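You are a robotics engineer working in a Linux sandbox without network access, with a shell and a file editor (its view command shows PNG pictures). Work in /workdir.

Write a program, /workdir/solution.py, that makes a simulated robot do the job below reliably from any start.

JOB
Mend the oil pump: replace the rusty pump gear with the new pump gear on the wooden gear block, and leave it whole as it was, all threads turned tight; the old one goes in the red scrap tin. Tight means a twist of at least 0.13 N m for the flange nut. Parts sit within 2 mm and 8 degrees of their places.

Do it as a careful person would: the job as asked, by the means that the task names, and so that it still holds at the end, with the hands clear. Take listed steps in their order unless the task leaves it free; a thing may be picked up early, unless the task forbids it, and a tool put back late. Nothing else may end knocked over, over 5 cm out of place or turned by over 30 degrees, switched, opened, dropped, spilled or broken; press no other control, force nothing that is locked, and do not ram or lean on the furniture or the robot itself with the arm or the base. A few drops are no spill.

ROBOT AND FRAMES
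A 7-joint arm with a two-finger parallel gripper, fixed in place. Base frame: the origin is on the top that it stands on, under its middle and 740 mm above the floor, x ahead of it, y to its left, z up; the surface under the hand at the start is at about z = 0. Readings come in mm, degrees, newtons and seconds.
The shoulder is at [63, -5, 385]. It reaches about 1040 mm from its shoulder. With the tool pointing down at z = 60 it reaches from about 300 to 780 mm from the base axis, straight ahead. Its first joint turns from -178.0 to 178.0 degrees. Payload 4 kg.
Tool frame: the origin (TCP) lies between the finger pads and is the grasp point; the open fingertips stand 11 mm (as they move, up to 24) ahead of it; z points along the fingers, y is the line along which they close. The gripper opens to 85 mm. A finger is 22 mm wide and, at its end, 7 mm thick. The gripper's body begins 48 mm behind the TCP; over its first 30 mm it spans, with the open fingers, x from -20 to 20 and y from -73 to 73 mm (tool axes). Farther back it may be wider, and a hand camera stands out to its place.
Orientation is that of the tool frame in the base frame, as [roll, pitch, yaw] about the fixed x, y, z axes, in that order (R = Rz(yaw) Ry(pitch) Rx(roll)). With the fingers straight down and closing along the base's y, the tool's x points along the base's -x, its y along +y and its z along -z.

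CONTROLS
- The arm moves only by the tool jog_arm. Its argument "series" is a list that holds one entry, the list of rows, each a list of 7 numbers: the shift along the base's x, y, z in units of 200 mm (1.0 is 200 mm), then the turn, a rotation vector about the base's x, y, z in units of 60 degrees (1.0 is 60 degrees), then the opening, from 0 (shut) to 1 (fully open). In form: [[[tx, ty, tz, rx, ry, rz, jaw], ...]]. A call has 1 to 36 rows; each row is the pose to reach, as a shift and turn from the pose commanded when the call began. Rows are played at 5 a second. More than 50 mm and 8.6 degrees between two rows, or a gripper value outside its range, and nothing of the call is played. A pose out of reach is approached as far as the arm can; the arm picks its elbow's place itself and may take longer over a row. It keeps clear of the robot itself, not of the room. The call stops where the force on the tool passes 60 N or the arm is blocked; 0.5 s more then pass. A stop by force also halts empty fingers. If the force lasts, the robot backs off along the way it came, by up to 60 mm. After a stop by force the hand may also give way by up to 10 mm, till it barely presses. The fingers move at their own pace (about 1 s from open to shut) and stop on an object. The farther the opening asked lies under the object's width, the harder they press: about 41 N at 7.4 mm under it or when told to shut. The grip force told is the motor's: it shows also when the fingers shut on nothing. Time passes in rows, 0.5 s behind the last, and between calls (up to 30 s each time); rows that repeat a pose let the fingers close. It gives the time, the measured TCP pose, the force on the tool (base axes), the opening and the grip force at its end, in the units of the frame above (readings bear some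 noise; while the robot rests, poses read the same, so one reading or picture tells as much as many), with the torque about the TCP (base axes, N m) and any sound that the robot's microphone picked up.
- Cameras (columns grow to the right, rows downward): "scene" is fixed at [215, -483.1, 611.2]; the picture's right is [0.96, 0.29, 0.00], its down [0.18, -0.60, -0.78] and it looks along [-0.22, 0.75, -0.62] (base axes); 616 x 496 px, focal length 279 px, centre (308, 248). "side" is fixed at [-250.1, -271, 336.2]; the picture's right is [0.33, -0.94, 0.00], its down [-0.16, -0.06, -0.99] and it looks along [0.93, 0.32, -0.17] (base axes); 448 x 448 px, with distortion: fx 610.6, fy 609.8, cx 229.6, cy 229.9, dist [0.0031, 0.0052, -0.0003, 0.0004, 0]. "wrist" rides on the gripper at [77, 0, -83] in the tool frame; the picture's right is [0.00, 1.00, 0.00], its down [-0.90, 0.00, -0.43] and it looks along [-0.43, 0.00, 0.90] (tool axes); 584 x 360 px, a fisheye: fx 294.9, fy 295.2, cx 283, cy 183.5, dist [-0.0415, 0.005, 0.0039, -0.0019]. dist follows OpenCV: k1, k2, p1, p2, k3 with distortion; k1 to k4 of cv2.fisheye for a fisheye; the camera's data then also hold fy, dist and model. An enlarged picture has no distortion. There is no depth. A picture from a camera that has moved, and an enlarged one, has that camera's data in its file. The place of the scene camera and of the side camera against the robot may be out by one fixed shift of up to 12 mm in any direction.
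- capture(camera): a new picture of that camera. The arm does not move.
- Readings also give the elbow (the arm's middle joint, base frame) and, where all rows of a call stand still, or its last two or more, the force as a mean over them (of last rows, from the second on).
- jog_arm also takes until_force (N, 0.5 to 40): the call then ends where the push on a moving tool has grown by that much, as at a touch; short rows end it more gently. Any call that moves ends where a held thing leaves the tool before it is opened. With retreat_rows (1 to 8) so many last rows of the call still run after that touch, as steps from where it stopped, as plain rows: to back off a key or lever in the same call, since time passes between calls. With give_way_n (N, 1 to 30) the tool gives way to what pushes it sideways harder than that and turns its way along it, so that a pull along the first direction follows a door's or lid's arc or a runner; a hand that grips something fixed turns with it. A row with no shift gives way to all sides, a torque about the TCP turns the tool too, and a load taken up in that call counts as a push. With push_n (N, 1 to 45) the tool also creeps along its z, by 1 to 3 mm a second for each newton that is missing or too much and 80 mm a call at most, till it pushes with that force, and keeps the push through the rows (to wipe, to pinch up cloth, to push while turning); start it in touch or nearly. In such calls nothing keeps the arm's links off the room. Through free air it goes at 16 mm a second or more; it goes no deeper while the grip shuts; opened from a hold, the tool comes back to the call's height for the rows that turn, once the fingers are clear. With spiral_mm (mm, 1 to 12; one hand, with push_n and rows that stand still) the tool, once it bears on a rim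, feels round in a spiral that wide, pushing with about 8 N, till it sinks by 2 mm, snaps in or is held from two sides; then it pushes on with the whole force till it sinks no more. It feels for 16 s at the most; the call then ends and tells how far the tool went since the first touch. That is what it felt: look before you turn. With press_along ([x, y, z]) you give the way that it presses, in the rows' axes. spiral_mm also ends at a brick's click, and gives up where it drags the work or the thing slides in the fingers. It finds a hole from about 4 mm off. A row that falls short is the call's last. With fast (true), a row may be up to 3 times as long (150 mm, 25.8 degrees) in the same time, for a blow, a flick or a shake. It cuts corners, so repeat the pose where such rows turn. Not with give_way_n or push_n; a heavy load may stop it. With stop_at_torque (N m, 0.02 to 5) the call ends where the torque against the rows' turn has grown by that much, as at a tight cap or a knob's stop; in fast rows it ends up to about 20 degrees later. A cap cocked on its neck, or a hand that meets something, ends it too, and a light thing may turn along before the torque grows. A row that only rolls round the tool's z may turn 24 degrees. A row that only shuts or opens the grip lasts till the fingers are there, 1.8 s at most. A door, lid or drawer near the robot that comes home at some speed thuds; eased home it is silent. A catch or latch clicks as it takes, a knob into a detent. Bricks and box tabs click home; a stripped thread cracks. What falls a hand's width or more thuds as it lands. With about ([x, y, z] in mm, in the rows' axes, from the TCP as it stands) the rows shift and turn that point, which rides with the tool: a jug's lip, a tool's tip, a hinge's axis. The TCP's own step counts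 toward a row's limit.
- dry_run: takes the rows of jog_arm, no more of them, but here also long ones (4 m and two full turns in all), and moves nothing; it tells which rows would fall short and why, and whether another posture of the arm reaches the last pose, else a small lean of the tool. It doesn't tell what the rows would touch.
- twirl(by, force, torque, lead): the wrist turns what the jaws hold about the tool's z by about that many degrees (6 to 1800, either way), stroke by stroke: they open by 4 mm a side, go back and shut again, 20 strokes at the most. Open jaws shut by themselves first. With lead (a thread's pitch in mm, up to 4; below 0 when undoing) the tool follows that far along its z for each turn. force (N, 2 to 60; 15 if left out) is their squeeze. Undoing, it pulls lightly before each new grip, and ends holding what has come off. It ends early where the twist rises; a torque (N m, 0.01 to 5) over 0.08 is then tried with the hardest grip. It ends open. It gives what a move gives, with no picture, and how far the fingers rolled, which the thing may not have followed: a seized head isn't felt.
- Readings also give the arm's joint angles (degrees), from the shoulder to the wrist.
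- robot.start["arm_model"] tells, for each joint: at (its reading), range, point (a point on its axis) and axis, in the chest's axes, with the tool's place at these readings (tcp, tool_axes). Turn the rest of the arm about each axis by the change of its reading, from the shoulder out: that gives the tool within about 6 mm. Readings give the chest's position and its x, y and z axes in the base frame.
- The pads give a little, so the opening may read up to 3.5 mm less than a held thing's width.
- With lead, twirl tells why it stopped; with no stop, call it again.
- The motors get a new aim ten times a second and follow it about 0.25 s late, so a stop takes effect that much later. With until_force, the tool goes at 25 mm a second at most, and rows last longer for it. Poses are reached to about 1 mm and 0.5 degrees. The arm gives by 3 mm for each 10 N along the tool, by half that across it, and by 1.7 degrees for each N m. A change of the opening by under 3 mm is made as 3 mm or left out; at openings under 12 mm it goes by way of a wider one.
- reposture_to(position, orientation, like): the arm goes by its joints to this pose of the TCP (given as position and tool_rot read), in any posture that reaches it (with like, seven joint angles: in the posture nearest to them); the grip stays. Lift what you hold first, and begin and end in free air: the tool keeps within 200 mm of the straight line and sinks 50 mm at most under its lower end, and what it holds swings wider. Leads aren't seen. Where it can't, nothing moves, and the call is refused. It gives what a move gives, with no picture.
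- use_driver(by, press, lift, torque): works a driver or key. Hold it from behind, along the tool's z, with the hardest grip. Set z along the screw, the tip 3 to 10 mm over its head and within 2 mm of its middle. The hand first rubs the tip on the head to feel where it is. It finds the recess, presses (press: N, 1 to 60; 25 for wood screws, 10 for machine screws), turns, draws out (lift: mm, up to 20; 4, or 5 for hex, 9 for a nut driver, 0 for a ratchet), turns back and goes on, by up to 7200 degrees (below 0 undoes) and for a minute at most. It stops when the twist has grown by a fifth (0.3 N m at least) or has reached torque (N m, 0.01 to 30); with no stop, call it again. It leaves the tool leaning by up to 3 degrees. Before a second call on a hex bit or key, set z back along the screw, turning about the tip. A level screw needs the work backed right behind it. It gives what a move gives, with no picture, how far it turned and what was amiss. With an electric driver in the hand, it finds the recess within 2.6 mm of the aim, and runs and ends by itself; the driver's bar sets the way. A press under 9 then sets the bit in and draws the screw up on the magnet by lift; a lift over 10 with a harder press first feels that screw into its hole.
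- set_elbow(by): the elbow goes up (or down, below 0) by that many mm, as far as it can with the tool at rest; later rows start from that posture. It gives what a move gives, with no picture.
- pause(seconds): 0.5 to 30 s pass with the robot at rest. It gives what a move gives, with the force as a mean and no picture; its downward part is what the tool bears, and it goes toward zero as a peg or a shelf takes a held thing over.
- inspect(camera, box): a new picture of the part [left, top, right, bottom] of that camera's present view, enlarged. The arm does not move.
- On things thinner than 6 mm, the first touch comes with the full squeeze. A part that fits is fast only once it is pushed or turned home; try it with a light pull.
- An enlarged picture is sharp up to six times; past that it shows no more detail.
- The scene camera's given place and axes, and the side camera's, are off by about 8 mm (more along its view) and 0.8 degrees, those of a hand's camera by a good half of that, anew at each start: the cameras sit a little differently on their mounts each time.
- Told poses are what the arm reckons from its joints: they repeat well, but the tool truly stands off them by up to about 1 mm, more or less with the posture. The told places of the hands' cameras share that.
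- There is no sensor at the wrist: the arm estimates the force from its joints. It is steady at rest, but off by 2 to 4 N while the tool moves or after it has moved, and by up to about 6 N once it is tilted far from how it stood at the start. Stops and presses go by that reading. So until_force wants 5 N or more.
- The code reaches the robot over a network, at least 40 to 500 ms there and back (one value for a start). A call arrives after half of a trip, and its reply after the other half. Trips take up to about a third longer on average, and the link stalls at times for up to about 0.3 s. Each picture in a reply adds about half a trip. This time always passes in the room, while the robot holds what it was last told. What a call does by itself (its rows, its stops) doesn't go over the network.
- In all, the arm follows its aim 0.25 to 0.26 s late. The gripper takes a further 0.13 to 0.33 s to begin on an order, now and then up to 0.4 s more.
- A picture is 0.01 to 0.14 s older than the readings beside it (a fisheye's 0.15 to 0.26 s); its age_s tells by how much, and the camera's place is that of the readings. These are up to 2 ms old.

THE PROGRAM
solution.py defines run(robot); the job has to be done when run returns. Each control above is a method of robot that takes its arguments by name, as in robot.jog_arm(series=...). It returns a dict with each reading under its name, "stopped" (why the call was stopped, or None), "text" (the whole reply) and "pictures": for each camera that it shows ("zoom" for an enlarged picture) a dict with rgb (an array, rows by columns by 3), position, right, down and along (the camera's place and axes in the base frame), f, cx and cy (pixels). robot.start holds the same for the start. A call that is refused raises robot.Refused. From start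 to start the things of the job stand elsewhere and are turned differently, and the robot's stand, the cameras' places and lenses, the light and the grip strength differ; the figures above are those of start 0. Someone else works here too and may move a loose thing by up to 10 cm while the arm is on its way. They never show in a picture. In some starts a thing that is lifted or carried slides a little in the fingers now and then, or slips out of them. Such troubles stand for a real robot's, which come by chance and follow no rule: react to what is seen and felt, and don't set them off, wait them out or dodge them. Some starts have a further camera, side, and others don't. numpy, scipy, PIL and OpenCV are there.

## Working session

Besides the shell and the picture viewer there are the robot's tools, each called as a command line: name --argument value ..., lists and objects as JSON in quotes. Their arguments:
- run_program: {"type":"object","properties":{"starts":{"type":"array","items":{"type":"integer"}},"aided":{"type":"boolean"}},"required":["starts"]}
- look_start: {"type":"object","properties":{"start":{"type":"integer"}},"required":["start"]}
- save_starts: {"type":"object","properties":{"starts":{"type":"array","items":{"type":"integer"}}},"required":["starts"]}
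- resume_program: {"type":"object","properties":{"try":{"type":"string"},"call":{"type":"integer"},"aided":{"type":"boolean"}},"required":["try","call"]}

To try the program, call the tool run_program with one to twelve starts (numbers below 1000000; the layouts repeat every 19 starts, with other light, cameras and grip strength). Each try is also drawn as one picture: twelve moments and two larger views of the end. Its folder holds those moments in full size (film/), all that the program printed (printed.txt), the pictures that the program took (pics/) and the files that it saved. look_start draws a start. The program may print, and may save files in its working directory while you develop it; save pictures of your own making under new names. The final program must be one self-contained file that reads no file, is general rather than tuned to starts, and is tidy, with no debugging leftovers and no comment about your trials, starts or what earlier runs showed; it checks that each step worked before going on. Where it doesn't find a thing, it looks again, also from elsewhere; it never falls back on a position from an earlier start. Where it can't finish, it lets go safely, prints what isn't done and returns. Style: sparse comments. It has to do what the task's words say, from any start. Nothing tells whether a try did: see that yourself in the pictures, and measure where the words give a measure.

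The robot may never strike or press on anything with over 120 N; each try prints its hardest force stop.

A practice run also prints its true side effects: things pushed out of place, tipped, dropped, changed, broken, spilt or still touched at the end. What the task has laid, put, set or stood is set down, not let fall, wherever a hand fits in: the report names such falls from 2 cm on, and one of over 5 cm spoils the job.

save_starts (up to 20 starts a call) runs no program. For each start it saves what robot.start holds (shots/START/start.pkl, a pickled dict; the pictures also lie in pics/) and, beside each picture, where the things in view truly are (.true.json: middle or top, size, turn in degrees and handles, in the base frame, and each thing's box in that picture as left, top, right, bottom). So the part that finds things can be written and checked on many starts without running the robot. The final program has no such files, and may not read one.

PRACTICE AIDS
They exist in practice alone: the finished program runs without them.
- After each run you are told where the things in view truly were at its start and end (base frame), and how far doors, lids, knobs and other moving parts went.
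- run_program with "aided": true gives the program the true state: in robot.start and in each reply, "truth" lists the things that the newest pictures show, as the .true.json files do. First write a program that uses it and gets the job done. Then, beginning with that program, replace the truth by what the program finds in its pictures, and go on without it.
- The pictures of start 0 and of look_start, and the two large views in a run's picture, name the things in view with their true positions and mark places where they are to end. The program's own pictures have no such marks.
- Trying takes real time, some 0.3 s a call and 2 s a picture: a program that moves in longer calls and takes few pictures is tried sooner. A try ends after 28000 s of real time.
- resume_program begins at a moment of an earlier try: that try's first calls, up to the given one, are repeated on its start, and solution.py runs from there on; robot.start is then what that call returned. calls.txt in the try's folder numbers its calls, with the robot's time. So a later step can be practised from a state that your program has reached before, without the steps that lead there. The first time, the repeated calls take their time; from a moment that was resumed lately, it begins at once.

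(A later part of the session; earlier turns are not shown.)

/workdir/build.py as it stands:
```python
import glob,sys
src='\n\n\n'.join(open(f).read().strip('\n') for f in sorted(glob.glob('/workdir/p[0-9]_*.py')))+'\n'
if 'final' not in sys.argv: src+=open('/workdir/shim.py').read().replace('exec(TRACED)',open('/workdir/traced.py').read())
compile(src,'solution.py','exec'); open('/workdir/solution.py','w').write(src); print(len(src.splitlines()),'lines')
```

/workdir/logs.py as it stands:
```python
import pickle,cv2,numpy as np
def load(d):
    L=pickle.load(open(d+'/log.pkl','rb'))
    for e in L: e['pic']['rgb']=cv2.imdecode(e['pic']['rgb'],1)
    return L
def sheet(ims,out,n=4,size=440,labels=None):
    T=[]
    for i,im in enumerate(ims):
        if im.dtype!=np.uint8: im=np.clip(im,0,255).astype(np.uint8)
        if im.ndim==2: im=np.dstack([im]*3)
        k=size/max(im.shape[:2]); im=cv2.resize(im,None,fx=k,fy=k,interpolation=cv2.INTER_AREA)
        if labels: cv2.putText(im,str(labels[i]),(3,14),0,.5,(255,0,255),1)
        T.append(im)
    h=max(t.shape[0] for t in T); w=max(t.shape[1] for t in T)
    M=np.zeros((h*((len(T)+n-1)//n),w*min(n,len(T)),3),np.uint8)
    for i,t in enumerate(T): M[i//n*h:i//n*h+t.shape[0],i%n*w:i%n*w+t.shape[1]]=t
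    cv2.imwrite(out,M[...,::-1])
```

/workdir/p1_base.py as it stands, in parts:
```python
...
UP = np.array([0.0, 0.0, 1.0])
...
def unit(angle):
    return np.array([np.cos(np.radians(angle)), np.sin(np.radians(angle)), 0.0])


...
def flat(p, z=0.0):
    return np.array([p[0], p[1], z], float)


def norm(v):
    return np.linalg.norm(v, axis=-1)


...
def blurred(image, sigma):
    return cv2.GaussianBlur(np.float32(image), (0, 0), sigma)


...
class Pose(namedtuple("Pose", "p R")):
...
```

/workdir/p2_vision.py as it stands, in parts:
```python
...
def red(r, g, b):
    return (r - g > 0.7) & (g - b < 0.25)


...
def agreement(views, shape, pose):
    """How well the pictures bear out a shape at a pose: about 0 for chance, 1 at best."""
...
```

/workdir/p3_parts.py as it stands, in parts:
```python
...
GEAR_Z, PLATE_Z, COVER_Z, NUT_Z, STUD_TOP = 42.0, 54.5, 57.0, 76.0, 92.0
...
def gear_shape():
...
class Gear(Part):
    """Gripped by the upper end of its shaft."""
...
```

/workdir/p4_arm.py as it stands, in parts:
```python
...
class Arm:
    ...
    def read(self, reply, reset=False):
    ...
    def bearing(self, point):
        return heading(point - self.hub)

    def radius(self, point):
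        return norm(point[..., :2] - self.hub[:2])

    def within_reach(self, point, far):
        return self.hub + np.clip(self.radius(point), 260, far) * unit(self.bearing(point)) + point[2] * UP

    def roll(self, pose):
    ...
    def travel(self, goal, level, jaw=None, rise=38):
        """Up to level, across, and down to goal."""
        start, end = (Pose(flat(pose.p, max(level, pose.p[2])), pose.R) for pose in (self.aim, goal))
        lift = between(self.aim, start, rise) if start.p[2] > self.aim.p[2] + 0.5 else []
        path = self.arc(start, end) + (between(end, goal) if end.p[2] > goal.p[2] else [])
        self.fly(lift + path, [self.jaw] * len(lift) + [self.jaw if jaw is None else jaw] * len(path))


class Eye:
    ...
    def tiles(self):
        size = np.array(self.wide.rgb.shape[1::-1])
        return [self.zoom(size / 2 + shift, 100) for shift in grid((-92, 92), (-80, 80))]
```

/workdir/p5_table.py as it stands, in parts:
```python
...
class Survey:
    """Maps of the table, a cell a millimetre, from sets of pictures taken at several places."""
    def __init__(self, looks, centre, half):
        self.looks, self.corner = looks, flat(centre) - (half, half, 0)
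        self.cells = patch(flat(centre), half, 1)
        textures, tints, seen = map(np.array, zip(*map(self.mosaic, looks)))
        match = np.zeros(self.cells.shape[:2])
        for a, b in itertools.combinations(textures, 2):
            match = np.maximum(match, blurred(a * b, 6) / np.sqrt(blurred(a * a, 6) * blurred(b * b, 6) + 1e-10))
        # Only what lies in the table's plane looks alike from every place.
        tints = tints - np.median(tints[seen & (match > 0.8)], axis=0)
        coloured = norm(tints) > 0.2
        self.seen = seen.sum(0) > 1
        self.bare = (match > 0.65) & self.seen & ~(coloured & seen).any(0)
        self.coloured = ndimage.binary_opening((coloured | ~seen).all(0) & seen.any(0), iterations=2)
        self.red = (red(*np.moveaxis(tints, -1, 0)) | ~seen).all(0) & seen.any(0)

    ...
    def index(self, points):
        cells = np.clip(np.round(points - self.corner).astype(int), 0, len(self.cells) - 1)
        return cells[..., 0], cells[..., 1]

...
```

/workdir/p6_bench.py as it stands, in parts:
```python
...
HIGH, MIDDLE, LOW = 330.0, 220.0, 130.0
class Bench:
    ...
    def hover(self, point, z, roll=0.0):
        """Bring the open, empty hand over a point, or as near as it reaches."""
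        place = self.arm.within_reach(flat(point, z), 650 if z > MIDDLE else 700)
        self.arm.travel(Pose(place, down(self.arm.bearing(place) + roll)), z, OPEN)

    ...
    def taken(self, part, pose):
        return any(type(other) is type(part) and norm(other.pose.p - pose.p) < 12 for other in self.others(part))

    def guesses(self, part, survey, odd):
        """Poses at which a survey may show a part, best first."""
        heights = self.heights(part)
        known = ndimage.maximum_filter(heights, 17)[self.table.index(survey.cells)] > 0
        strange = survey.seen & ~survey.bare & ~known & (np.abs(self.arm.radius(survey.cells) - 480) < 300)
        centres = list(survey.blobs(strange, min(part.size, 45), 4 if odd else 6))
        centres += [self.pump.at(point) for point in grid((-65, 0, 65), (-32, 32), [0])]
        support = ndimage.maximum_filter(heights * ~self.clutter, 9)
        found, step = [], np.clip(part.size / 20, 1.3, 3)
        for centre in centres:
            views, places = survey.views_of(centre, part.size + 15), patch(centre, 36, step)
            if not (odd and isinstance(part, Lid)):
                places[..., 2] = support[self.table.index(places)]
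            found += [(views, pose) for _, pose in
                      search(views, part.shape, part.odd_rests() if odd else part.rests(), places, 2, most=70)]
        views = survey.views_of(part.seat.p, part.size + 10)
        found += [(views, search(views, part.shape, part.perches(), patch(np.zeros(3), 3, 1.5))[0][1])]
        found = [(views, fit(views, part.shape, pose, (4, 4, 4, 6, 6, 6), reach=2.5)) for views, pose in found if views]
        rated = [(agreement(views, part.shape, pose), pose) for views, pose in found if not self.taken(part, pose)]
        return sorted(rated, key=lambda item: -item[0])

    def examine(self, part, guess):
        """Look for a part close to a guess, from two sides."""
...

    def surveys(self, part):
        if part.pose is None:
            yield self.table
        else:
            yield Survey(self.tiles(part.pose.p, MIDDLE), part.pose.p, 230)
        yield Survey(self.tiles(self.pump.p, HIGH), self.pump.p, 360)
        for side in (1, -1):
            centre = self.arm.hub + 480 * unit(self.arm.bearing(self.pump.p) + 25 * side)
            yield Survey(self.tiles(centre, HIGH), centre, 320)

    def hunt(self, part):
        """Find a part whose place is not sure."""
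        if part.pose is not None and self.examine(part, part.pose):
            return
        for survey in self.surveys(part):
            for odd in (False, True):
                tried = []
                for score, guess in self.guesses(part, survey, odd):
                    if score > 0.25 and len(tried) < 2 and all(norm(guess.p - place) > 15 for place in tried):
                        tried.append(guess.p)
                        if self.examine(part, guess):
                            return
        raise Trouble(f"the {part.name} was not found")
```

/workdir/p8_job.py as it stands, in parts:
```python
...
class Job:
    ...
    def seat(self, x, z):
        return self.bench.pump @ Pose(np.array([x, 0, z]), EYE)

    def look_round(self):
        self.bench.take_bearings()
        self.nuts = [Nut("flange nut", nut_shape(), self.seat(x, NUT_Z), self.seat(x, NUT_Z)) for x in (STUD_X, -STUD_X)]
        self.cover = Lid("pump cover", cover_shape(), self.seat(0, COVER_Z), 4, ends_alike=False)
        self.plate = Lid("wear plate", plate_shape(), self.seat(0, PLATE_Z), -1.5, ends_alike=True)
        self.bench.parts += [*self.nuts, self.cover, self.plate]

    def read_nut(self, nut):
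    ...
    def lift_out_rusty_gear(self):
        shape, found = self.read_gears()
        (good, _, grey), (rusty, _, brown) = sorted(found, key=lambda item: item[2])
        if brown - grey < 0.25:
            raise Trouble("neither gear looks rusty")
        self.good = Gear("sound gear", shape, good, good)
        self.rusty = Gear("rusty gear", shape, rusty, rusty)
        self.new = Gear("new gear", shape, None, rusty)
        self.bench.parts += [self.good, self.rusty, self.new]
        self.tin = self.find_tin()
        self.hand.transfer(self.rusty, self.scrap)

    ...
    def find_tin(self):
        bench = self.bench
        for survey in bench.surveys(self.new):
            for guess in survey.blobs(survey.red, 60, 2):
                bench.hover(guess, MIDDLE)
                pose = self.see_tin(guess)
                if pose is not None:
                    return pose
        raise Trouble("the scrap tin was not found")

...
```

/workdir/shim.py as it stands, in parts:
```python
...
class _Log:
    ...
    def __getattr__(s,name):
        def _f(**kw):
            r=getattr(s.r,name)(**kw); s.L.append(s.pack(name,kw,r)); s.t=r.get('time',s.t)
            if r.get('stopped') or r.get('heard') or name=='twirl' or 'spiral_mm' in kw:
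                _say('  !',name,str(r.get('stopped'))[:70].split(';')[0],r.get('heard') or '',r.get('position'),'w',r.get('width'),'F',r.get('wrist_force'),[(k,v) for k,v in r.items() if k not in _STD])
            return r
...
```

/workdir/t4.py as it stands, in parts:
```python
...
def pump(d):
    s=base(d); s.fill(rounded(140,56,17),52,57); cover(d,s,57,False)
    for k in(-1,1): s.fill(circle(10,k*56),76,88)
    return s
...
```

```bash
cd /workdir; cat replay.py t10.py t11.py; ls runs; ls runs/013 runs/013/* | head -60
```

```text
"""offline: feed a logged run's replies to the program"""
import glob,pickle,sys,cv2,numpy as np
from logs import sheet
np.set_printoptions(suppress=True,precision=2,linewidth=200)
for f in sorted(glob.glob('/workdir/p[0-9]_*.py')): exec(compile(open(f).read(),f,'exec'))
def unpack(r):
    r=dict(r)
    if r.get('pictures'): r['pictures']={k:dict(v,rgb=cv2.imdecode(v['rgb'],1)) for k,v in r['pictures'].items()}
    return r
class End(BaseException): pass
class Replay:
    Refused=KeyError
    def __init__(s,d,stop=None): s.L=pickle.load(open(d+'/log.pkl','rb')); s.start=unpack(s.L[0][2]); s.i=0; s.stop=stop or len(s.L)
    def __getattr__(s,name):
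        def f(**kw):
            s.i+=1
            if s.i>=s.stop or s.L[s.i][0]!=name: raise End(s.i,name)
            return unpack(s.L[s.i][2])
        return f
def logview(L,i,mount):
    r=unpack(L[i][2]); j=max(k for k in range(i+1) if 'tool_rot' in L[k][2]); a=L[j][2]
    return View(list(r['pictures'].values())[0],mount,Pose(np.array(a['position']),Rotation.from_euler('xyz',a['tool_rot'],degrees=True).as_matrix()),a['width'])
def truth(L,i,name):
    for k in range(i,-1,-1):
        c=[t for t in L[k][2].get('truth') or [] if name in t['name']]
        if c: return c
def draw(v,*sp):
    im=v.rgb.copy()
    for shape,pose in sp:
        _,px,_=v.outline(shape,pose)
        for u,ok in zip(px,v.shows(px)): cv2.circle(im,tuple((u*16).clip(-1e5,1e5).astype(int).tolist()),12,(0,255,0) if ok else (255,0,0),-1,shift=4)
    return im
from replay import *
def loadtiles():
    D=pickle.load(open('v/tiles.pkl','rb'))
    for d in D.values():
        T=[]
        for t in d['tiles']:
            T.append([])
            for x in t: v=View.__new__(View); v.__dict__=x; T[-1].append(v)
        d['tiles']=T
    return D
def blur(a,s): return cv2.GaussianBlur(a.astype(np.float32),(0,0),s)
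def mosaic(views,cells):
    total,weight=np.zeros(cells.shape,np.float32),np.zeros(cells.shape[:2],np.float32)
    for v in views:
        px=v.project(cells); w=v.shows(px)*v.lens['f']
        im=np.log(blur(v.rgb,0.4*v.lens['f']/400)+6)
        better=w>weight
        total[better]=v.sample(im,px)[better]; weight=np.maximum(w,weight)
    return total,weight>0
if __name__=='__main__':
  D=loadtiles(); ims=[]
  for name,d in list(D.items())[:6]:
    a=np.arange(-340,340); cells=d['pump'].at(grid(a,a,[0])).reshape(680,680,3)
    M=[mosaic(t,cells) for t in d['tiles']]
    band=[];ok=[];edge=[]
    for im,seen in M:
        g=im.mean(2); band.append(blur(g,1.2)-blur(g,4)); ok.append(cv2.erode(seen.astype(np.uint8),np.ones((13,13)))>0)
    best=np.zeros((680,680))
    for i,j in((0,1),(1,2),(0,2)):
        n=blur(band[i]*band[j],7)/np.sqrt(blur(band[i]**2,7)*blur(band[j]**2,7)+1e-10)
        best=np.maximum(best,n*(ok[i]&ok[j]))
    ims+=[np.exp(M[1][0])*M[1][1][...,None]*1.3,best*255]
  sheet(ims,'v/a.png',4,450)
from t10 import *
import time
D=loadtiles(); ims=[]
for name,d in list(D.items()):
    b=Bench(Replay(name)); b.pump=d['pump']; t0=time.time()
    b.table=Survey(d['tiles'],b.pump.p,360); b.fixed=b.table.relief((b.body,b.pump)); b.clutter=b.table.coloured&(ndimage.maximum_filter(b.fixed,21)==0)
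    g=Gear('g',gear_shape(),None,b.pump@Pose(np.array([18,0,42.]),EYE)); t1=time.time()
    G=b.guesses(g,b.table,False)
    print(name,d['gear']['centre'],d['gear']['tilt'],[(round(float(s),2),p.p.round(1).tolist(),round(lean(p.axis))) for s,p in G[:3]],round(t1-t0,1),round(time.time()-t1,1))
    im=np.dstack([b.table.bare*255,b.clutter*255,(b.fixed>0)*120+b.table.red*255]).astype(np.uint8); ims.append(im)
sheet(ims,'v/a.png',4,400)
002_start1
003_start0
004_start0
005_start0
006_start0
007_start18
008_start0
008_start1
008_start18
009_start10
009_start14
009_start15
009_start16
009_start17
009_start2
009_start3
009_start4
009_start5
009_start7
009_start8
009_start9
010_start3
010_start4
010_start5
011_start19
011_start21
011_start22
011_start23
011_start24
011_start25
011_start27
011_start28
011_start30
011_start33
011_start34
011_start37
012_start22
013_start19
013_start23
013_start27
013_start33
013_start34
013_start37ls: cannot access 'runs/013': No such file or directory
ls: cannot access 'runs/013/*': No such file or directory
```

```bash
cd /workdir; python - <<'E'
import re
s=open('p5_table.py').read()
s=s.replace("coloured = norm(tints) > 0.2","coloured = norm(tints) > 0.14")
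open('p5_table.py','w').write(s)
s=open('p2_vision.py').read()
s=s.replace("return (r - g > 0.7) & (g - b < 0.25)","return (r - g > 0.55) & (g - b < 0.25)")
open('p2_vision.py','w').write(s)
s=open('p6_bench.py').read()
s=s.replace("""        rated = [(agreement(views, part.shape, pose), pose) for views, pose in found if not self.taken(part, pose)]
        return sorted(rated, key=lambda item: -item[0])""","""        busy = blurred(strange, 2.5 * part.size)
        rated = [(agreement(views, part.shape, pose) - max(0, busy[survey.index(pose.p)] - 0.25), pose)
                 for views, pose in found if not self.taken(part, pose)]
        return sorted(rated, key=lambda item: -item[0])""")
open('p6_bench.py','w').write(s)
E
python t11.py; python build.py; git add -A . >/dev/null 2>&1; git reset -q runs shots v pics start0; printf 'runs\nshots\nv\npics\nstart0\n__pycache__\n' > .gitignore; git add -A; git -c user.name=a -c user.email=a@b commit -qm "pieces" ; git status --short | head
```

```text
runs/012_start22 [224.0, 397.0, 20.0] 90 [(0.37, [1.4, 618.9, 13.4], 86), (0.34, [-125.0, 183.0, 3.0], 51), (0.32, [221.9, 397.8, 20.8], 85)] 1.6 15.0
runs/013_start19 [325.0, 103.0, 28.0] 0 [(0.43, [326.1, 102.7, 28.6], 1), (0.43, [326.1, 102.7, 28.7], 1), (0.35, [532.8, -250.5, -4.7], 104)] 1.6 14.8
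runs/013_start23 [354.0, 558.0, 28.0] 0 [(0.39, [355.3, 559.0, 28.5], 4), (0.39, [355.4, 559.1, 28.0], 4), (0.32, [258.0, 519.3, 68.1], 90)] 1.5 16.8
runs/013_start27 [333.0, 155.0, 28.0] 0 [(0.52, [332.3, 155.5, 27.2], 0), (0.51, [332.3, 155.5, 27.3], 0), (0.33, [114.4, 440.6, 20.8], 69)] 1.6 15.7
runs/013_start33 [635.0, -333.0, 28.0] 0 [(0.36, [635.9, -332.5, 30.8], 4), (0.31, [636.8, -331.9, 29.9], 2), (0.29, [658.1, -474.9, 25.9], 93)] 1.4 15.8
runs/013_start34 [122.0, 363.0, 22.0] 127 [(0.35, [122.1, 363.8, 24.7], 54), (0.35, [122.1, 363.8, 24.7], 54), (0.34, [492.2, 547.2, 47.1], 94)] 1.4 14.5
runs/013_start37 [297.0, 55.0, 28.0] 0 [(0.51, [297.4, 55.7, 28.8], 1), (0.51, [297.4, 55.7, 28.8], 1), (0.25, [2.8, 234.4, 16.1], 51)] 1.4 17.9
1497 linesbash: git: command not found
bash: git: command not found
bash: git: command not found
bash: git: command not found
```

View /workdir/v/a.png

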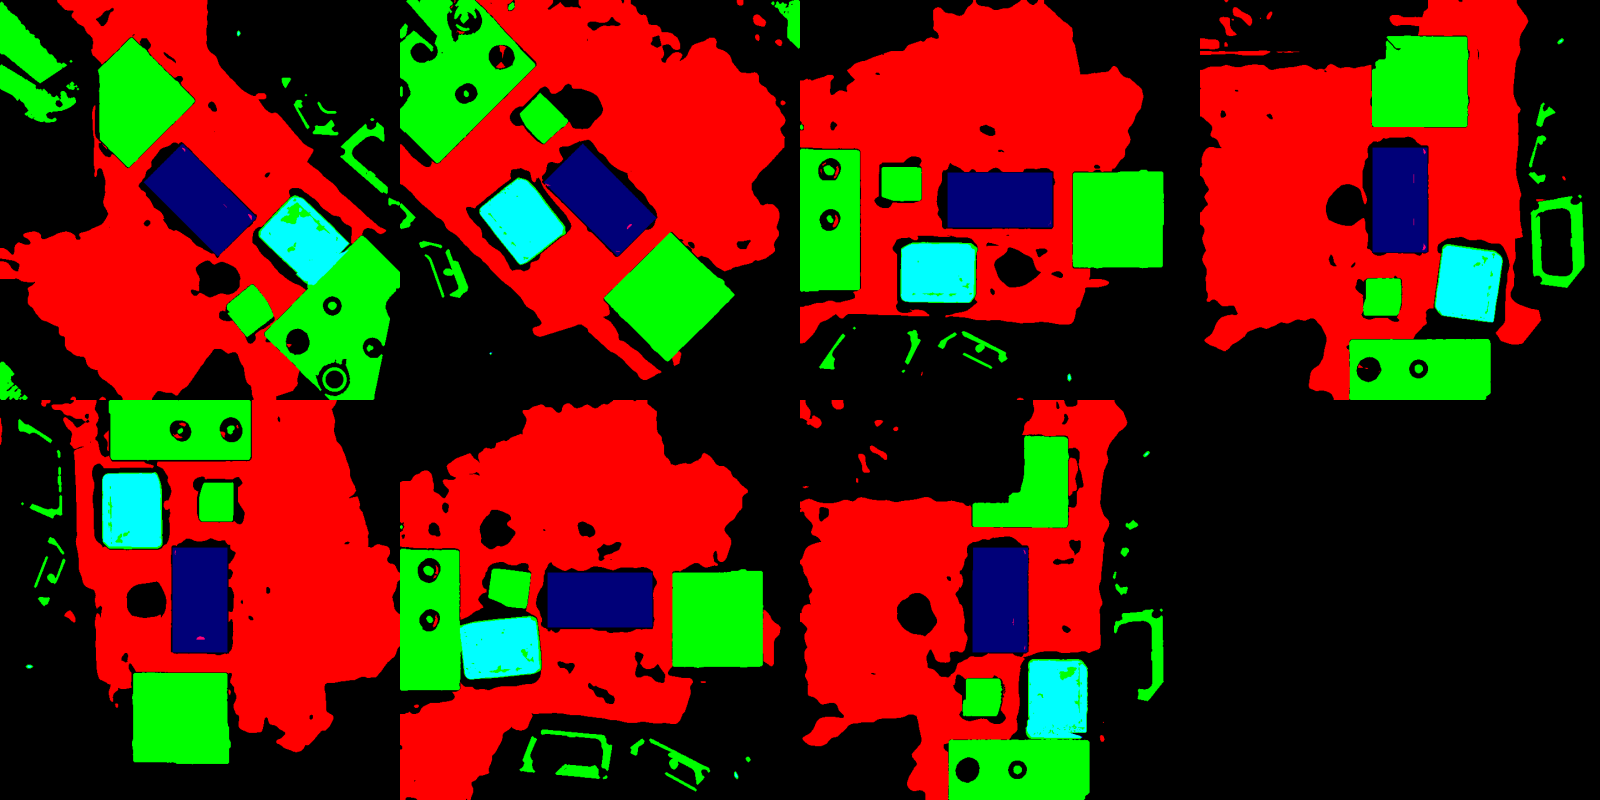

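```bash
cd /workdir; rm -f .gitignore; mkdir -p bak/01 && cp p*.py shim.py traced.py bak/01/; python - <<'E'
import json
t=json.load(open('shots/0/pics/000_scene.true.json')) if __import__('os').path.exists('shots/0/pics/000_scene.true.json') else None
print(t if t is None else str(t)[:3500])
E
ls shots/0 shots/0/pics
```

```text
{'time_s': 0.0, 'things': [{'name': 'pump gear', 'centre': [325.0, 103.0, 28.0], 'size': [42.0, 40.0, 56.0], 'yaw': 9.0, 'tilt': 0, 'foot_top_z': [0.0, 56.0], 'box': [399, 293, 416, 310]}, {'name': 'brass wear plate', 'centre': [474.0, 134.0, 55.0], 'size': [140.0, 56.0, 5.0], 'yaw': -135.0, 'tilt': 0, 'foot_top_z': [52.0, 57.0], 'box': [443, 297, 492, 314]}, {'name': 'pump cover', 'centre': [474.0, 134.0, 69.0], 'size': [140.0, 56.0, 22.0], 'yaw': -135.0, 'tilt': 0, 'foot_top_z': [57.0, 80.0], 'box': [444, 279, 495, 313]}, {'name': 'flange nut', 'centre': [513.0, 174.0, 82.0], 'size': [21.0, 21.0, 12.0], 'yaw': -135.0, 'tilt': 0, 'foot_top_z': [76.0, 88.0], 'box': [481, 280, 491, 288]}, {'name': 'flange nut', 'centre': [434.0, 95.0, 82.0], 'size': [21.0, 21.0, 12.0], 'yaw': -135.0, 'tilt': 0, 'foot_top_z': [76.0, 88.0], 'box': [452, 294, 462, 303]}, {'name': 'scrap', 'top': [512.0, 3.0, 4.0], 'size': [114.0, 94.0], 'yaw': -141.0}, {'name': 'ribbed wooden rest', 'centre': [647.0, 258.0, 8.0], 'size': [160.0, 170.0, 16.0], 'yaw': -135.0, 'tilt': 0, 'foot_top_z': [0.0, 16.0], 'box': [484, 268, 567, 325]}]}
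shots/0:
pics
start.pkl

shots/0/pics:
000_scene.json
000_scene.png
000_scene.true.json
000_side.json
000_side.png
000_side.true.json
000_wrist.json
000_wrist.png
000_wrist.true.json
```

View /workdir/start0/pics/000_wrist.png

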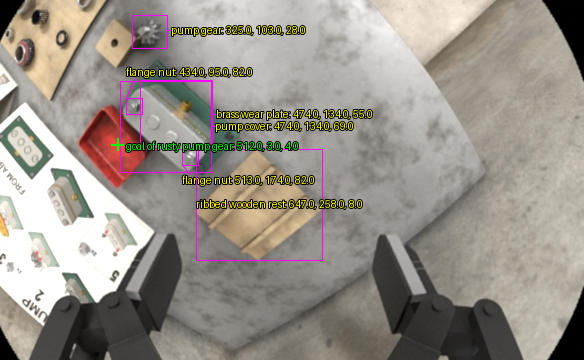

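run_program --starts '[0]' --aided true

```text
start 0: the program ran to its end; ended at 424 s after 181 calls; force stops 0; side effects: none; picture: runs/014_start0/film.png
truly, at the start (base frame, mm): pump gear middle [325.0, 103.0, 28.0], turned 9.0 degrees; brass wear plate middle [474.0, 134.0, 55.0], turned -135.0 degrees; pump cover middle [474.0, 134.0, 69.0], turned -135.0 degrees; flange nut middle [513.0, 174.0, 82.0], turned -135.0 degrees; flange nut middle [434.0, 95.0, 82.0], turned -135.0 degrees; scrap top [512.0, 3.0, 4.0], turned -141.0 degrees; ribbed wooden rest middle [647.0, 258.0, 8.0], turned -135.0 degrees
truly, at the end (base frame, mm): pump gear middle [486.0, 147.0, 42.0], turned -135.0 degrees; pump gear middle [285.0, 182.0, 22.0], turned 126.0 degrees; brass wear plate middle [314.0, 324.0, 3.0], turned -135.0 degrees; pump cover middle [424.0, 285.0, 11.0], turned -135.0 degrees; flange nut middle [603.0, 105.0, 6.0], turned 45.0 degrees; flange nut middle [354.0, 185.0, 6.0], turned 46.0 degrees; rusty pump gear middle [513.0, 2.0, 32.0], turned -134.0 degrees; scrap top [512.0, 3.0, 4.0], turned -141.0 degrees; ribbed wooden rest middle [647.0, 258.0, 8.0], turned -135.0 degrees; red scrap tin middle [512.0, 3.0, 18.0], turned -141.0 degrees
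Stopped: the arm did not get where it was sent. Not done: fitting the new gear, fitting the wear plate, fitting the cover, tightening the first nut, tightening the second nut.
```

```bash
cd /workdir; cut -c1-220 runs/014_start0/trace.txt
```

```text
3 10 find_pump  -> P(472.6 137.7 0.0 y44.7 l0) cpu6
18 21 tiles [472.6, 137.7, 0.0] 330.00 -> [[View View View View] [View View View View] [View View View View]] 
29 36 calibrate  -> [P(474.0 134.9 0.0 y45.3 l0) P(1.7 -35.7 -109.5 y-0.5 l1)] 
29 36 undo_nut flange nut
31 41  read_nut True P(513.3 174.7 75.6 y44.5 l0) true(513 174 82 y-135 l0) 0.61
71 154  spin_nut flange nut 1 13 -> T(0.0 0.0 28.2 y90 l0) 
72 155  transfer flange nut method
75 160      ! jog_arm stopped in row 2: the force on the tool changed by as much as was aske  [604.2, 104.6, 28.7] w 16.80 F [-0.9, 0.9, 1.2] [("joints allow a turn about the tool's z of", [340.0, -90.0]), ('stopped in r
77 163   set_down P(604.0 104.9 0.0 y44.5 l0) -> True 
77 163 undo_nut flange nut
79 165  read_nut True P(434.6 95.0 76.0 y46.1 l0) true(434 95 82 y-135 l0) 0.50
119 280  spin_nut flange nut 1 13 -> T(0.0 0.0 28.2 y30 l0) 
120 281  transfer flange nut method
123 285      ! jog_arm stopped in row 2: the force on the tool changed by as much as was aske  [354.1, 184.9, 28.8] w 16.80 F [0.1, -0.4, 0.1] [("joints allow a turn about the tool's z of", [300.0, -210.0]), ('stopped in
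125 288   set_down P(354.0 184.9 0.0 y46.1 l0) -> True 
125 288 transfer pump cover method
126 288  choose_grip T(474.0 134.9 80.8 y45 l0) 0 70
128 290  confirm True P(474.3 134.7 57.1 y45.4 l0) true(474 134 69 y-135 l0) 0.79
134 301     ! jog_arm stopped in row 2: the force on the tool changed by as much as was aske  [424.0, 285.4, 23.6] w 56.00 F [0.4, -0.6, -3.3] [("joints allow a turn about the tool's z of", [240.0, -230.0]), ('stopped in
136 304  set_down P(424.0 284.9 0.0 y45.3 l0) -> True 
136 304 transfer wear plate method
137 304  choose_grip T(474.0 134.9 72.8 y45 l0) 0 70
139 307  confirm True P(474.3 134.4 54.7 y45.4 l0) true(474 134 55 y-135 l0) 0.64
145 318     ! jog_arm stopped in row 2: the force on the tool changed by as much as was aske  [314.4, 324.5, 20.9] w 56.00 F [-0.8, -1.1, -2.9] [("joints allow a turn about the tool's z of", [230.0, -250.0]), ('stopped i
147 321  set_down P(314.0 324.9 2.5 y45.3 l0) -> True 
149 324 read_gears P(486.6 147.7 42.0 y9.4 l0) 0.72 -0.02 P(461.3 122.1 42.0 y27.3 l0) 0.58 0.77 0.72 0.58
151 327 see_tin [512.0, -5.1, 0.0] -> P(512.0 2.4 0.0 y40.0 l0) 
151 327 transfer rusty gear method
152 327  choose_grip T(461.3 122.1 79.3 y9 l0) 0 28
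154 330  confirm True P(462.0 122.1 42.0 y27.4 l0) true(461 122 42 y-117 l0) 0.45
159 339  see_tin [512.0, 2.4, 0.0] -> P(514.5 2.4 0.0 y40.0 l0) 
161 343     ! jog_arm stopped in row 2: the force on the tool changed by as much as was aske  [514.6, 2.0, 69.2] w 12.70 F [0.0, -1.7, -2.1] [("joints allow a turn about the tool's z of", [220.0, -240.0]), ('stopped in r
163 346  set_down P(514.5 2.4 32.0 y10.9 l0) -> True 
163 346 transfer new gear method
163 346  hunt new gear
163 346   guesses False 0.41 P(326.1 102.3 28.2 y9.0 l2) 0.41 P(326.1 102.3 28.1 y9.1 l2) 0.32 P(479.2 51.2 16.7 y-129.0 l93) 0.30 P(478.2 52.8 16.3 y-138.1 l90)
167 365   examine P(326.1 102.3 28.2 y9.0 l2) False None true(285 182 22 y126 l53) 0.06
171 372   examine P(479.2 51.2 16.7 y-129.0 l93) False None true(285 182 22 y126 l53) 0.21
171 372   guesses True 0.40 P(326.2 102.3 28.2 y153.0 l2) 0.40 P(326.2 102.3 28.3 y45.0 l2) 0.26 P(728.0 254.1 21.8 y33.4 l65) 0.24 P(483.9 117.5 71.3 y-39.8 l78)
175 409   examine P(326.2 102.3 28.2 y153.0 l2) False None true(285 182 22 y126 l53) 0.06
179 418   examine P(728.0 254.1 21.8 y33.4 l65) False None true(285 182 22 y126 l53) 0.22
180 422   tiles raised Trouble('the arm did not get where it was sent')
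180 422  hunt raised Trouble('the arm did not get where it was sent')
180 422 transfer raised Trouble('the arm did not get where it was sent')
```

```bash
cd /workdir; cat > ll.py <<'E'
import pickle,sys,numpy as np
def show(d,a,b):
    L=pickle.load(open(d+'/log.pkl','rb'))
    for i in range(a,min(b+1,len(L))):
        n,kw,r,st=L[i]
        s=kw.get('series'); k={x:y for x,y in kw.items() if x!='series'}
        print(i,n,'/'.join(st[-3:]),('n=%d last=%s'%(len(s[0]),np.round(np.array(s[0][-1])*[200,200,200,60,60,60,85],1).tolist()) if s else ''),k or '',*[r[x] for x in ('position','tool_rot','width','wrist_force') if x in r],(r.get('stopped') or '')[:90], [round(a) for a in r.get('joint angles',[])] if '-j' in sys.argv else '')
        if '-t' in sys.argv: print('    ',r['text'][:600])
if __name__=='__main__': show(sys.argv[1],int(sys.argv[2]),int(sys.argv[3]))
E
python ll.py runs/014_start0 176 181 -j; python - <<'E'
import pickle
L=pickle.load(open('/workdir/runs/014_start0/log.pkl','rb'))
print(L[180][2]['text'][:900])
last=None
for i,e in enumerate(L):
    c=[t['centre'] for t in e[2].get('truth') or [] if t['name']=='pump gear' and t['centre'][2]<35]
    if c and c!=last: print(i,c,e[0],e[3][-3:]); last=c
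    if c: j=i
    if 60<i<150 and e[2].get('pictures'): print(' pic',i,c)
E
```

```text
176 jog_arm travel/fly/play n=12 last=[388.1, 146.7, 0.0, -0.0, 0.0, -0.2, 85.0]  [714.6, 249.1, 130.4] [179.9, -0.1, 76.0] 85.3 [-1.7, -0.4, -0.5]  [15, 73, -25, 34, 25, 76, 47]
177 inspect examine/look/zoom  {'camera': 'wrist', 'box': [219, 78, 370, 229]}  []
178 jog_arm travel/fly/play n=15 last=[-0.1, -0.1, -0.1, 0.0, 0.0, -110.1, 85.0]  [714.3, 248.9, 129.9] [-179.8, -0.1, -34.1] 85.3 [0.0, -0.5, 0.8]  [18, 71, -10, 35, 9, 74, -58]
179 inspect examine/look/zoom  {'camera': 'wrist', 'box': [186, 78, 337, 229]}  []
180 jog_arm travel/fly/play n=15 last=[-240.3, -114.0, 200.0, -0.0, 0.1, -7.8, 85.0]  [712.8, 248.5, 307.4] [-179.8, -0.1, -34.1] 85.3 [-0.7, -1.3, -0.7]  [21, 71, -8, 1, 8, 107, -55]
181 jog_arm withdraw/fly/play n=2 last=[0.0, 0.0, 0.0, 0.0, 0.0, 0.0, 85.0]  [712.7, 248.4, 307.2] [-179.8, 0.0, -34.1] 85.3 [-0.6, -1.4, -0.8]  [21, 71, -8, 1, 8, 107, -55]
time: 422.4
position: [712.8, 248.5, 307.4]
tool_rot: [-179.8, -0.1, -34.1]
wrist_force: [-0.7, -1.3, -0.7]
torque: [0.07, 0.12, -0.07]
width: 85.3
grasp_force: 0.1
joint angles: [20.6, 71.1, -8.1, 1.4, 7.9, 107.3, -55.0]
elbow: [433.9, 135.1, 522.0]
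out of reach, approached as far as the arm can: row 6 (row 6: joint 4 at its end (1 is at the shoulder); short by 23.0 mm and 0.0 degrees)
joints allow a turn about the tool's z of: [120.0, -230.0]
chest position: [-0.0, 0.1, 384.8]
chest axes: [[1.0, 0.0, 0.0], [0.0, 1.0, 0.0], [0.0, 0.0, 1.0]]
0 [[325.0, 103.0, 28.0]] start ['run']
 pic 79 [[325.0, 103.0, 28.0]]
 pic 128 [[325.0, 103.0, 28.0]]
 pic 139 [[325.0, 103.0, 28.0]]
 pic 149 [[325.0, 103.0, 28.0]]
164 [[285.0, 182.0, 22.0]] jog_arm ['travel', 'fly', 'play']
```

```bash
cd /workdir; python - <<'E'
def sub(f,a,b):
    s=open(f).read(); assert s.count(a)==1,(f,a,s.count(a)); open(f,'w').write(s.replace(a,b))
sub('p4_arm.py','''    def within_reach(self, point, far):
        return self.hub + np.clip(self.radius(point), 260, far) * unit(self.bearing(point)) + point[2] * UP
''','''    def within_reach(self, point):
        far = np.interp(point[2], (140, 220, 330), (725, 700, 650))
        return self.hub + np.clip(self.radius(point), 260, far) * unit(self.bearing(point)) + point[2] * UP
''')
sub('p4_arm.py','''        start, end = (Pose(flat(pose.p, max(level, pose.p[2])), pose.R) for pose in (self.aim, goal))
''','''        start, end = (Pose(flat(pose.p, max(level, pose.p[2])), pose.R) for pose in (self.aim, goal))
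        if level > 200:
            start = Pose(self.within_reach(start.p), start.R)
''')
sub('p6_bench.py','self.arm.within_reach(flat(point, z), 650 if z > MIDDLE else 700)','self.arm.within_reach(flat(point, z))')
sub('p6_bench.py','''        busy = blurred(strange, 2.5 * part.size)
''','''        busy = blurred(~survey.bare & ~known, 2.5 * part.size)
''')
sub('p6_bench.py','''        if part.pose is None:
            yield self.table
        else:
            yield Survey(self.tiles(part.pose.p, MIDDLE), part.pose.p, 230)
''','''        yield Survey(self.tiles(near, MIDDLE), near, 230)
''')
sub('p6_bench.py','def surveys(self, part):','def surveys(self, near):')
sub('p6_bench.py','''        if part.pose is not None and self.examine(part, part.pose):
            return
        for survey in self.surveys(part):''','''        if self.examine(part, part.pose):
            return
        for survey in self.surveys(part.pose.p):''')
sub('p8_job.py','''        self.bench.parts += [*self.nuts, self.cover, self.plate]
''','''        self.new = Gear("new gear", gear_shape(), None, self.seat(0, GEAR_Z))
        self.bench.parts += [*self.nuts, self.cover, self.plate, self.new]
        self.new.pose = self.bench.guesses(self.new, self.bench.table, False)[0][1]
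''')
sub('p8_job.py','''        self.new = Gear("new gear", shape, None, rusty)
        self.bench.parts += [self.good, self.rusty, self.new]
''','''        self.new.seat = rusty
        self.bench.parts += [self.good, self.rusty]
''')
sub('p8_job.py','for survey in bench.surveys(self.new):','for survey in itertools.chain([bench.table], bench.surveys(bench.pump.p)):')
sub('shim.py',"if k not in _STD])","if k not in _STD and not k.startswith(('joints allow','stopped in'))] or '')")
sub('shim.py',"str(r.get('stopped'))[:70].split(';')[0]","str(r.get('stopped')).split(';')[0].split(': ',1)[-1].replace('the force on the tool changed by as much as was asked','touch')[:70].replace('touch for','touch')")
E
cat > ed.py <<'E'
def sub(f,a,b):
    s=open(f).read(); assert s.count(a)==1,(f,a,s.count(a)); open(f,'w').write(s.replace(a,b))
E
python t11.py | cut -c1-170; python build.py
```

```text
runs/012_start22 [224.0, 397.0, 20.0] 90 [(0.34, [-125.0, 183.0, 3.0], 51), (0.32, [221.9, 397.8, 20.8], 85), (0.31, [223.1, 397.1, 18.6], 85)] 1.5 15.6
runs/013_start19 [325.0, 103.0, 28.0] 0 [(0.43, [326.1, 102.7, 28.6], 1), (0.43, [326.1, 102.7, 28.7], 1), (0.31, [534.4, 187.5, 45.6], 89)] 1.3 14.6
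runs/013_start23 [354.0, 558.0, 28.0] 0 [(0.39, [355.3, 559.0, 28.5], 4), (0.39, [355.4, 559.1, 28.0], 4), (0.32, [258.0, 519.3, 68.1], 90)] 1.4 15.9
runs/013_start27 [333.0, 155.0, 28.0] 0 [(0.52, [332.3, 155.5, 27.2], 0), (0.51, [332.3, 155.5, 27.3], 0), (0.26, [319.5, 257.8, 71.8], 94)] 1.2 15.0
runs/013_start33 [635.0, -333.0, 28.0] 0 [(0.36, [635.9, -332.5, 30.8], 4), (0.31, [636.8, -331.9, 29.9], 2), (0.28, [624.4, -257.6, 70.1], 90)] 1.5 14.7
runs/013_start34 [122.0, 363.0, 22.0] 127 [(0.35, [122.1, 363.8, 24.7], 54), (0.35, [122.1, 363.8, 24.7], 54), (0.3, [258.0, 517.1, 65.2], 89)] 1.4 14.5
runs/013_start37 [297.0, 55.0, 28.0] 0 [(0.51, [297.4, 55.7, 28.8], 1), (0.51, [297.4, 55.7, 28.8], 1), (0.25, [269.9, 209.2, 73.9], 93)] 1.5 15.4
1499 lines
```

run_program --starts '[0,1,3]' --aided true

```text
start 0: the program ran to its end; ended at 636 s after 285 calls; force stops 0; side effects: none; picture: runs/015_start0/film.png
truly, at the start (base frame, mm): pump gear middle [325.0, 103.0, 28.0], turned 9.0 degrees; brass wear plate middle [474.0, 134.0, 55.0], turned -135.0 degrees; pump cover middle [474.0, 134.0, 69.0], turned -135.0 degrees; flange nut middle [513.0, 174.0, 82.0], turned -135.0 degrees; flange nut middle [434.0, 95.0, 82.0], turned -135.0 degrees; scrap top [512.0, 3.0, 4.0], turned -141.0 degrees; ribbed wooden rest middle [647.0, 258.0, 8.0], turned -135.0 degrees
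truly, at the end (base frame, mm): pump gear middle [486.0, 146.0, 42.0], turned -135.0 degrees; pump gear middle [461.0, 122.0, 42.0], turned 26.0 degrees; brass wear plate middle [474.0, 134.0, 55.0], turned -135.0 degrees; pump cover middle [411.0, 271.0, 11.0], turned -133.0 degrees; flange nut middle [604.0, 105.0, 6.0], turned 46.0 degrees; flange nut middle [364.0, 195.0, 6.0], turned 45.0 degrees; rusty pump gear middle [514.0, 3.0, 32.0], turned -133.0 degrees; scrap top [512.0, 3.0, 4.0], turned -141.0 degrees; ribbed wooden rest middle [647.0, 258.0, 8.0], turned -135.0 degrees; wooden gear block middle [332.0, 35.0, 13.0], turned -135.0 degrees; red scrap tin middle [512.0, 3.0, 18.0], turned -141.0 degrees; distance sleeve middle [233.0, -35.0, 15.0], turned -25.0 degrees; black lock washer middle [293.0, -96.0, 19.0], turned 8.0 degrees
Stopped: the arm did not get where it was sent. Not done: fitting the cover, tightening the first nut, tightening the second nut.

start 1: the program ran to its end; ended at 434 s after 213 calls; force stops 0; side effects: op gear is still touched; picture: runs/015_start1/film.png
truly, at the start (base frame, mm): pump gear middle [128.0, 494.0, 28.0], turned 63.0 degrees; brass wear plate middle [240.0, 630.0, 55.0], turned -90.0 degrees; pump cover middle [240.0, 630.0, 69.0], turned -90.0 degrees; flange nut middle [240.0, 686.0, 82.0], turned -90.0 degrees; flange nut middle [240.0, 574.0, 82.0], turned -90.0 degrees; scrap top [348.0, 471.0, 4.0], turned -91.0 degrees; black lock washer middle [275.0, 340.0, 19.0], turned 53.0 degrees; needle bearing middle [275.0, 255.0, 22.0], turned -79.0 degrees; distance sleeve middle [190.0, 340.0, 15.0], turned 20.0 degrees; red-ringed gear middle [360.0, 255.0, 22.0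], turned -68.0 degrees; left gear board middle [275.0, 255.0, 9.0], turned -90.0 degrees; yellow-ringed gear middle [190.0, 255.0, 18.0], turned 9.0 degrees; wooden gear block middle [210.0, 460.0, 13.0], turned -90.0 degrees; red scrap tin middle [348.0, 471.0, 18.0], turned -91.0 degrees; grooved shift sleeve middle [275.0, 170.0, 21.0], turned -35.0 degrees; mainshaft nut middle [360.0, 170.0, 16.0], turned -90.0 degrees
truly, at the end (base frame, mm): pump gear middle [240.0, 648.0, 42.0], turned -90.0 degrees; pump gear middle [78.0, 541.0, 20.0], turned 47.0 degrees; brass wear plate middle [70.0, 391.0, 3.0], turned -60.0 degrees; pump cover middle [20.0, 561.0, 11.0], turned -90.0 degrees; flange nut middle [69.0, 660.0, 6.0], turned 90.0 degrees; flange nut middle [140.0, 560.0, 6.0], turned 91.0 degrees; rusty pump gear middle [348.0, 471.0, 32.0], turned -87.0 degrees; scrap top [348.0, 471.0, 4.0], turned -91.0 degrees; wooden gear block middle [210.0, 460.0, 13.0], turned -90.0 degrees; distance sleeve middle [190.0, 340.0, 15.0], turned 20.0 degrees; black lock washer middle [275.0, 340.0, 19.0], turned 53.0 degrees; red scrap tin middle [348.0, 471.0, 18.0], turned -91.0 degrees; yellow-ringed gear middle [190.0, 255.0, 18.0], turned 9.0 degrees; needle bearing middle [275.0, 255.0, 22.0], turned -79.0 degrees; left gear board middle [275.0, 255.0, 9.0], turned -90.0 degrees; brass synchro ring middle [190.0, 170.0, 20.0], turned -57.0 degrees
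Stopped: there is no room to put the new gear down. Not done: fitting the new gear, fitting the wear plate, fitting the cover, tightening the first nut, tightening the second nut.
The hand is not clear: there is no room to put the new gear down.

start 3: the program ran to its end; ended at 305 s after 142 calls; force stops 0; side effects: op plate is still touched; picture: runs/015_start3/film.png
truly, at the start (base frame, mm): pump gear middle [224.0, 397.0, 20.0], turned -38.0 degrees; brass wear plate middle [92.0, 361.0, 55.0], turned 45.0 degrees; pump cover middle [92.0, 361.0, 69.0], turned 45.0 degrees; flange nut middle [52.0, 321.0, 82.0], turned 45.0 degrees; flange nut middle [131.0, 400.0, 82.0], turned 45.0 degrees; scrap top [158.0, 538.0, 4.0], turned 46.0 degrees; wooden gear block middle [285.0, 449.0, 13.0], turned 39.0 degrees; distance sleeve middle [332.0, 530.0, 15.0], turned 155.0 degrees; yellow-ringed gear middle [392.0, 591.0, 18.0], turned 144.0 degrees
truly, at the end (base frame, mm): pump gear middle [79.0, 348.0, 42.0], turned 45.0 degrees; pump gear middle [224.0, 397.0, 20.0], turned -38.0 degrees; brass wear plate middle [92.0, 360.0, 55.0], turned 45.0 degrees; pump cover middle [222.0, 260.0, 11.0], turned 15.0 degrees; flange nut middle [-18.0, 411.0, 6.0], turned -134.0 degrees; flange nut middle [43.0, 472.0, 6.0], turned -135.0 degrees; rusty pump gear middle [105.0, 373.0, 42.0], turned 63.0 degrees; scrap top [158.0, 538.0, 4.0], turned 46.0 degrees; red scrap tin middle [158.0, 538.0, 18.0], turned 46.0 degrees; wooden gear block middle [285.0, 449.0, 13.0], turned 39.0 degrees; ribbed wooden rest middle [-81.0, 237.0, 8.0], turned 45.0 degrees; oil pump leaflet middle [-83.0, 598.0, 133.0], turned 49.0 degrees; black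 lock washer middle [272.0, 590.0, 19.0], turned -172.0 degrees; distance sleeve middle [332.0, 530.0, 15.0], turned 155.0 degrees; needle bearing middle [332.0, 651.0, 22.0], turned 56.0 degrees; yellow-ringed gear middle [392.0, 591.0, 18.0], turned 144.0 degrees
Stopped: there is no room to put the wear plate down. Not done: taking off the wear plate, scrapping the rusty gear, fitting the new gear, fitting the wear plate, fitting the cover, tightening the first nut, tightening the second nut.
The hand is not clear: there is no room to put the wear plate down.
```

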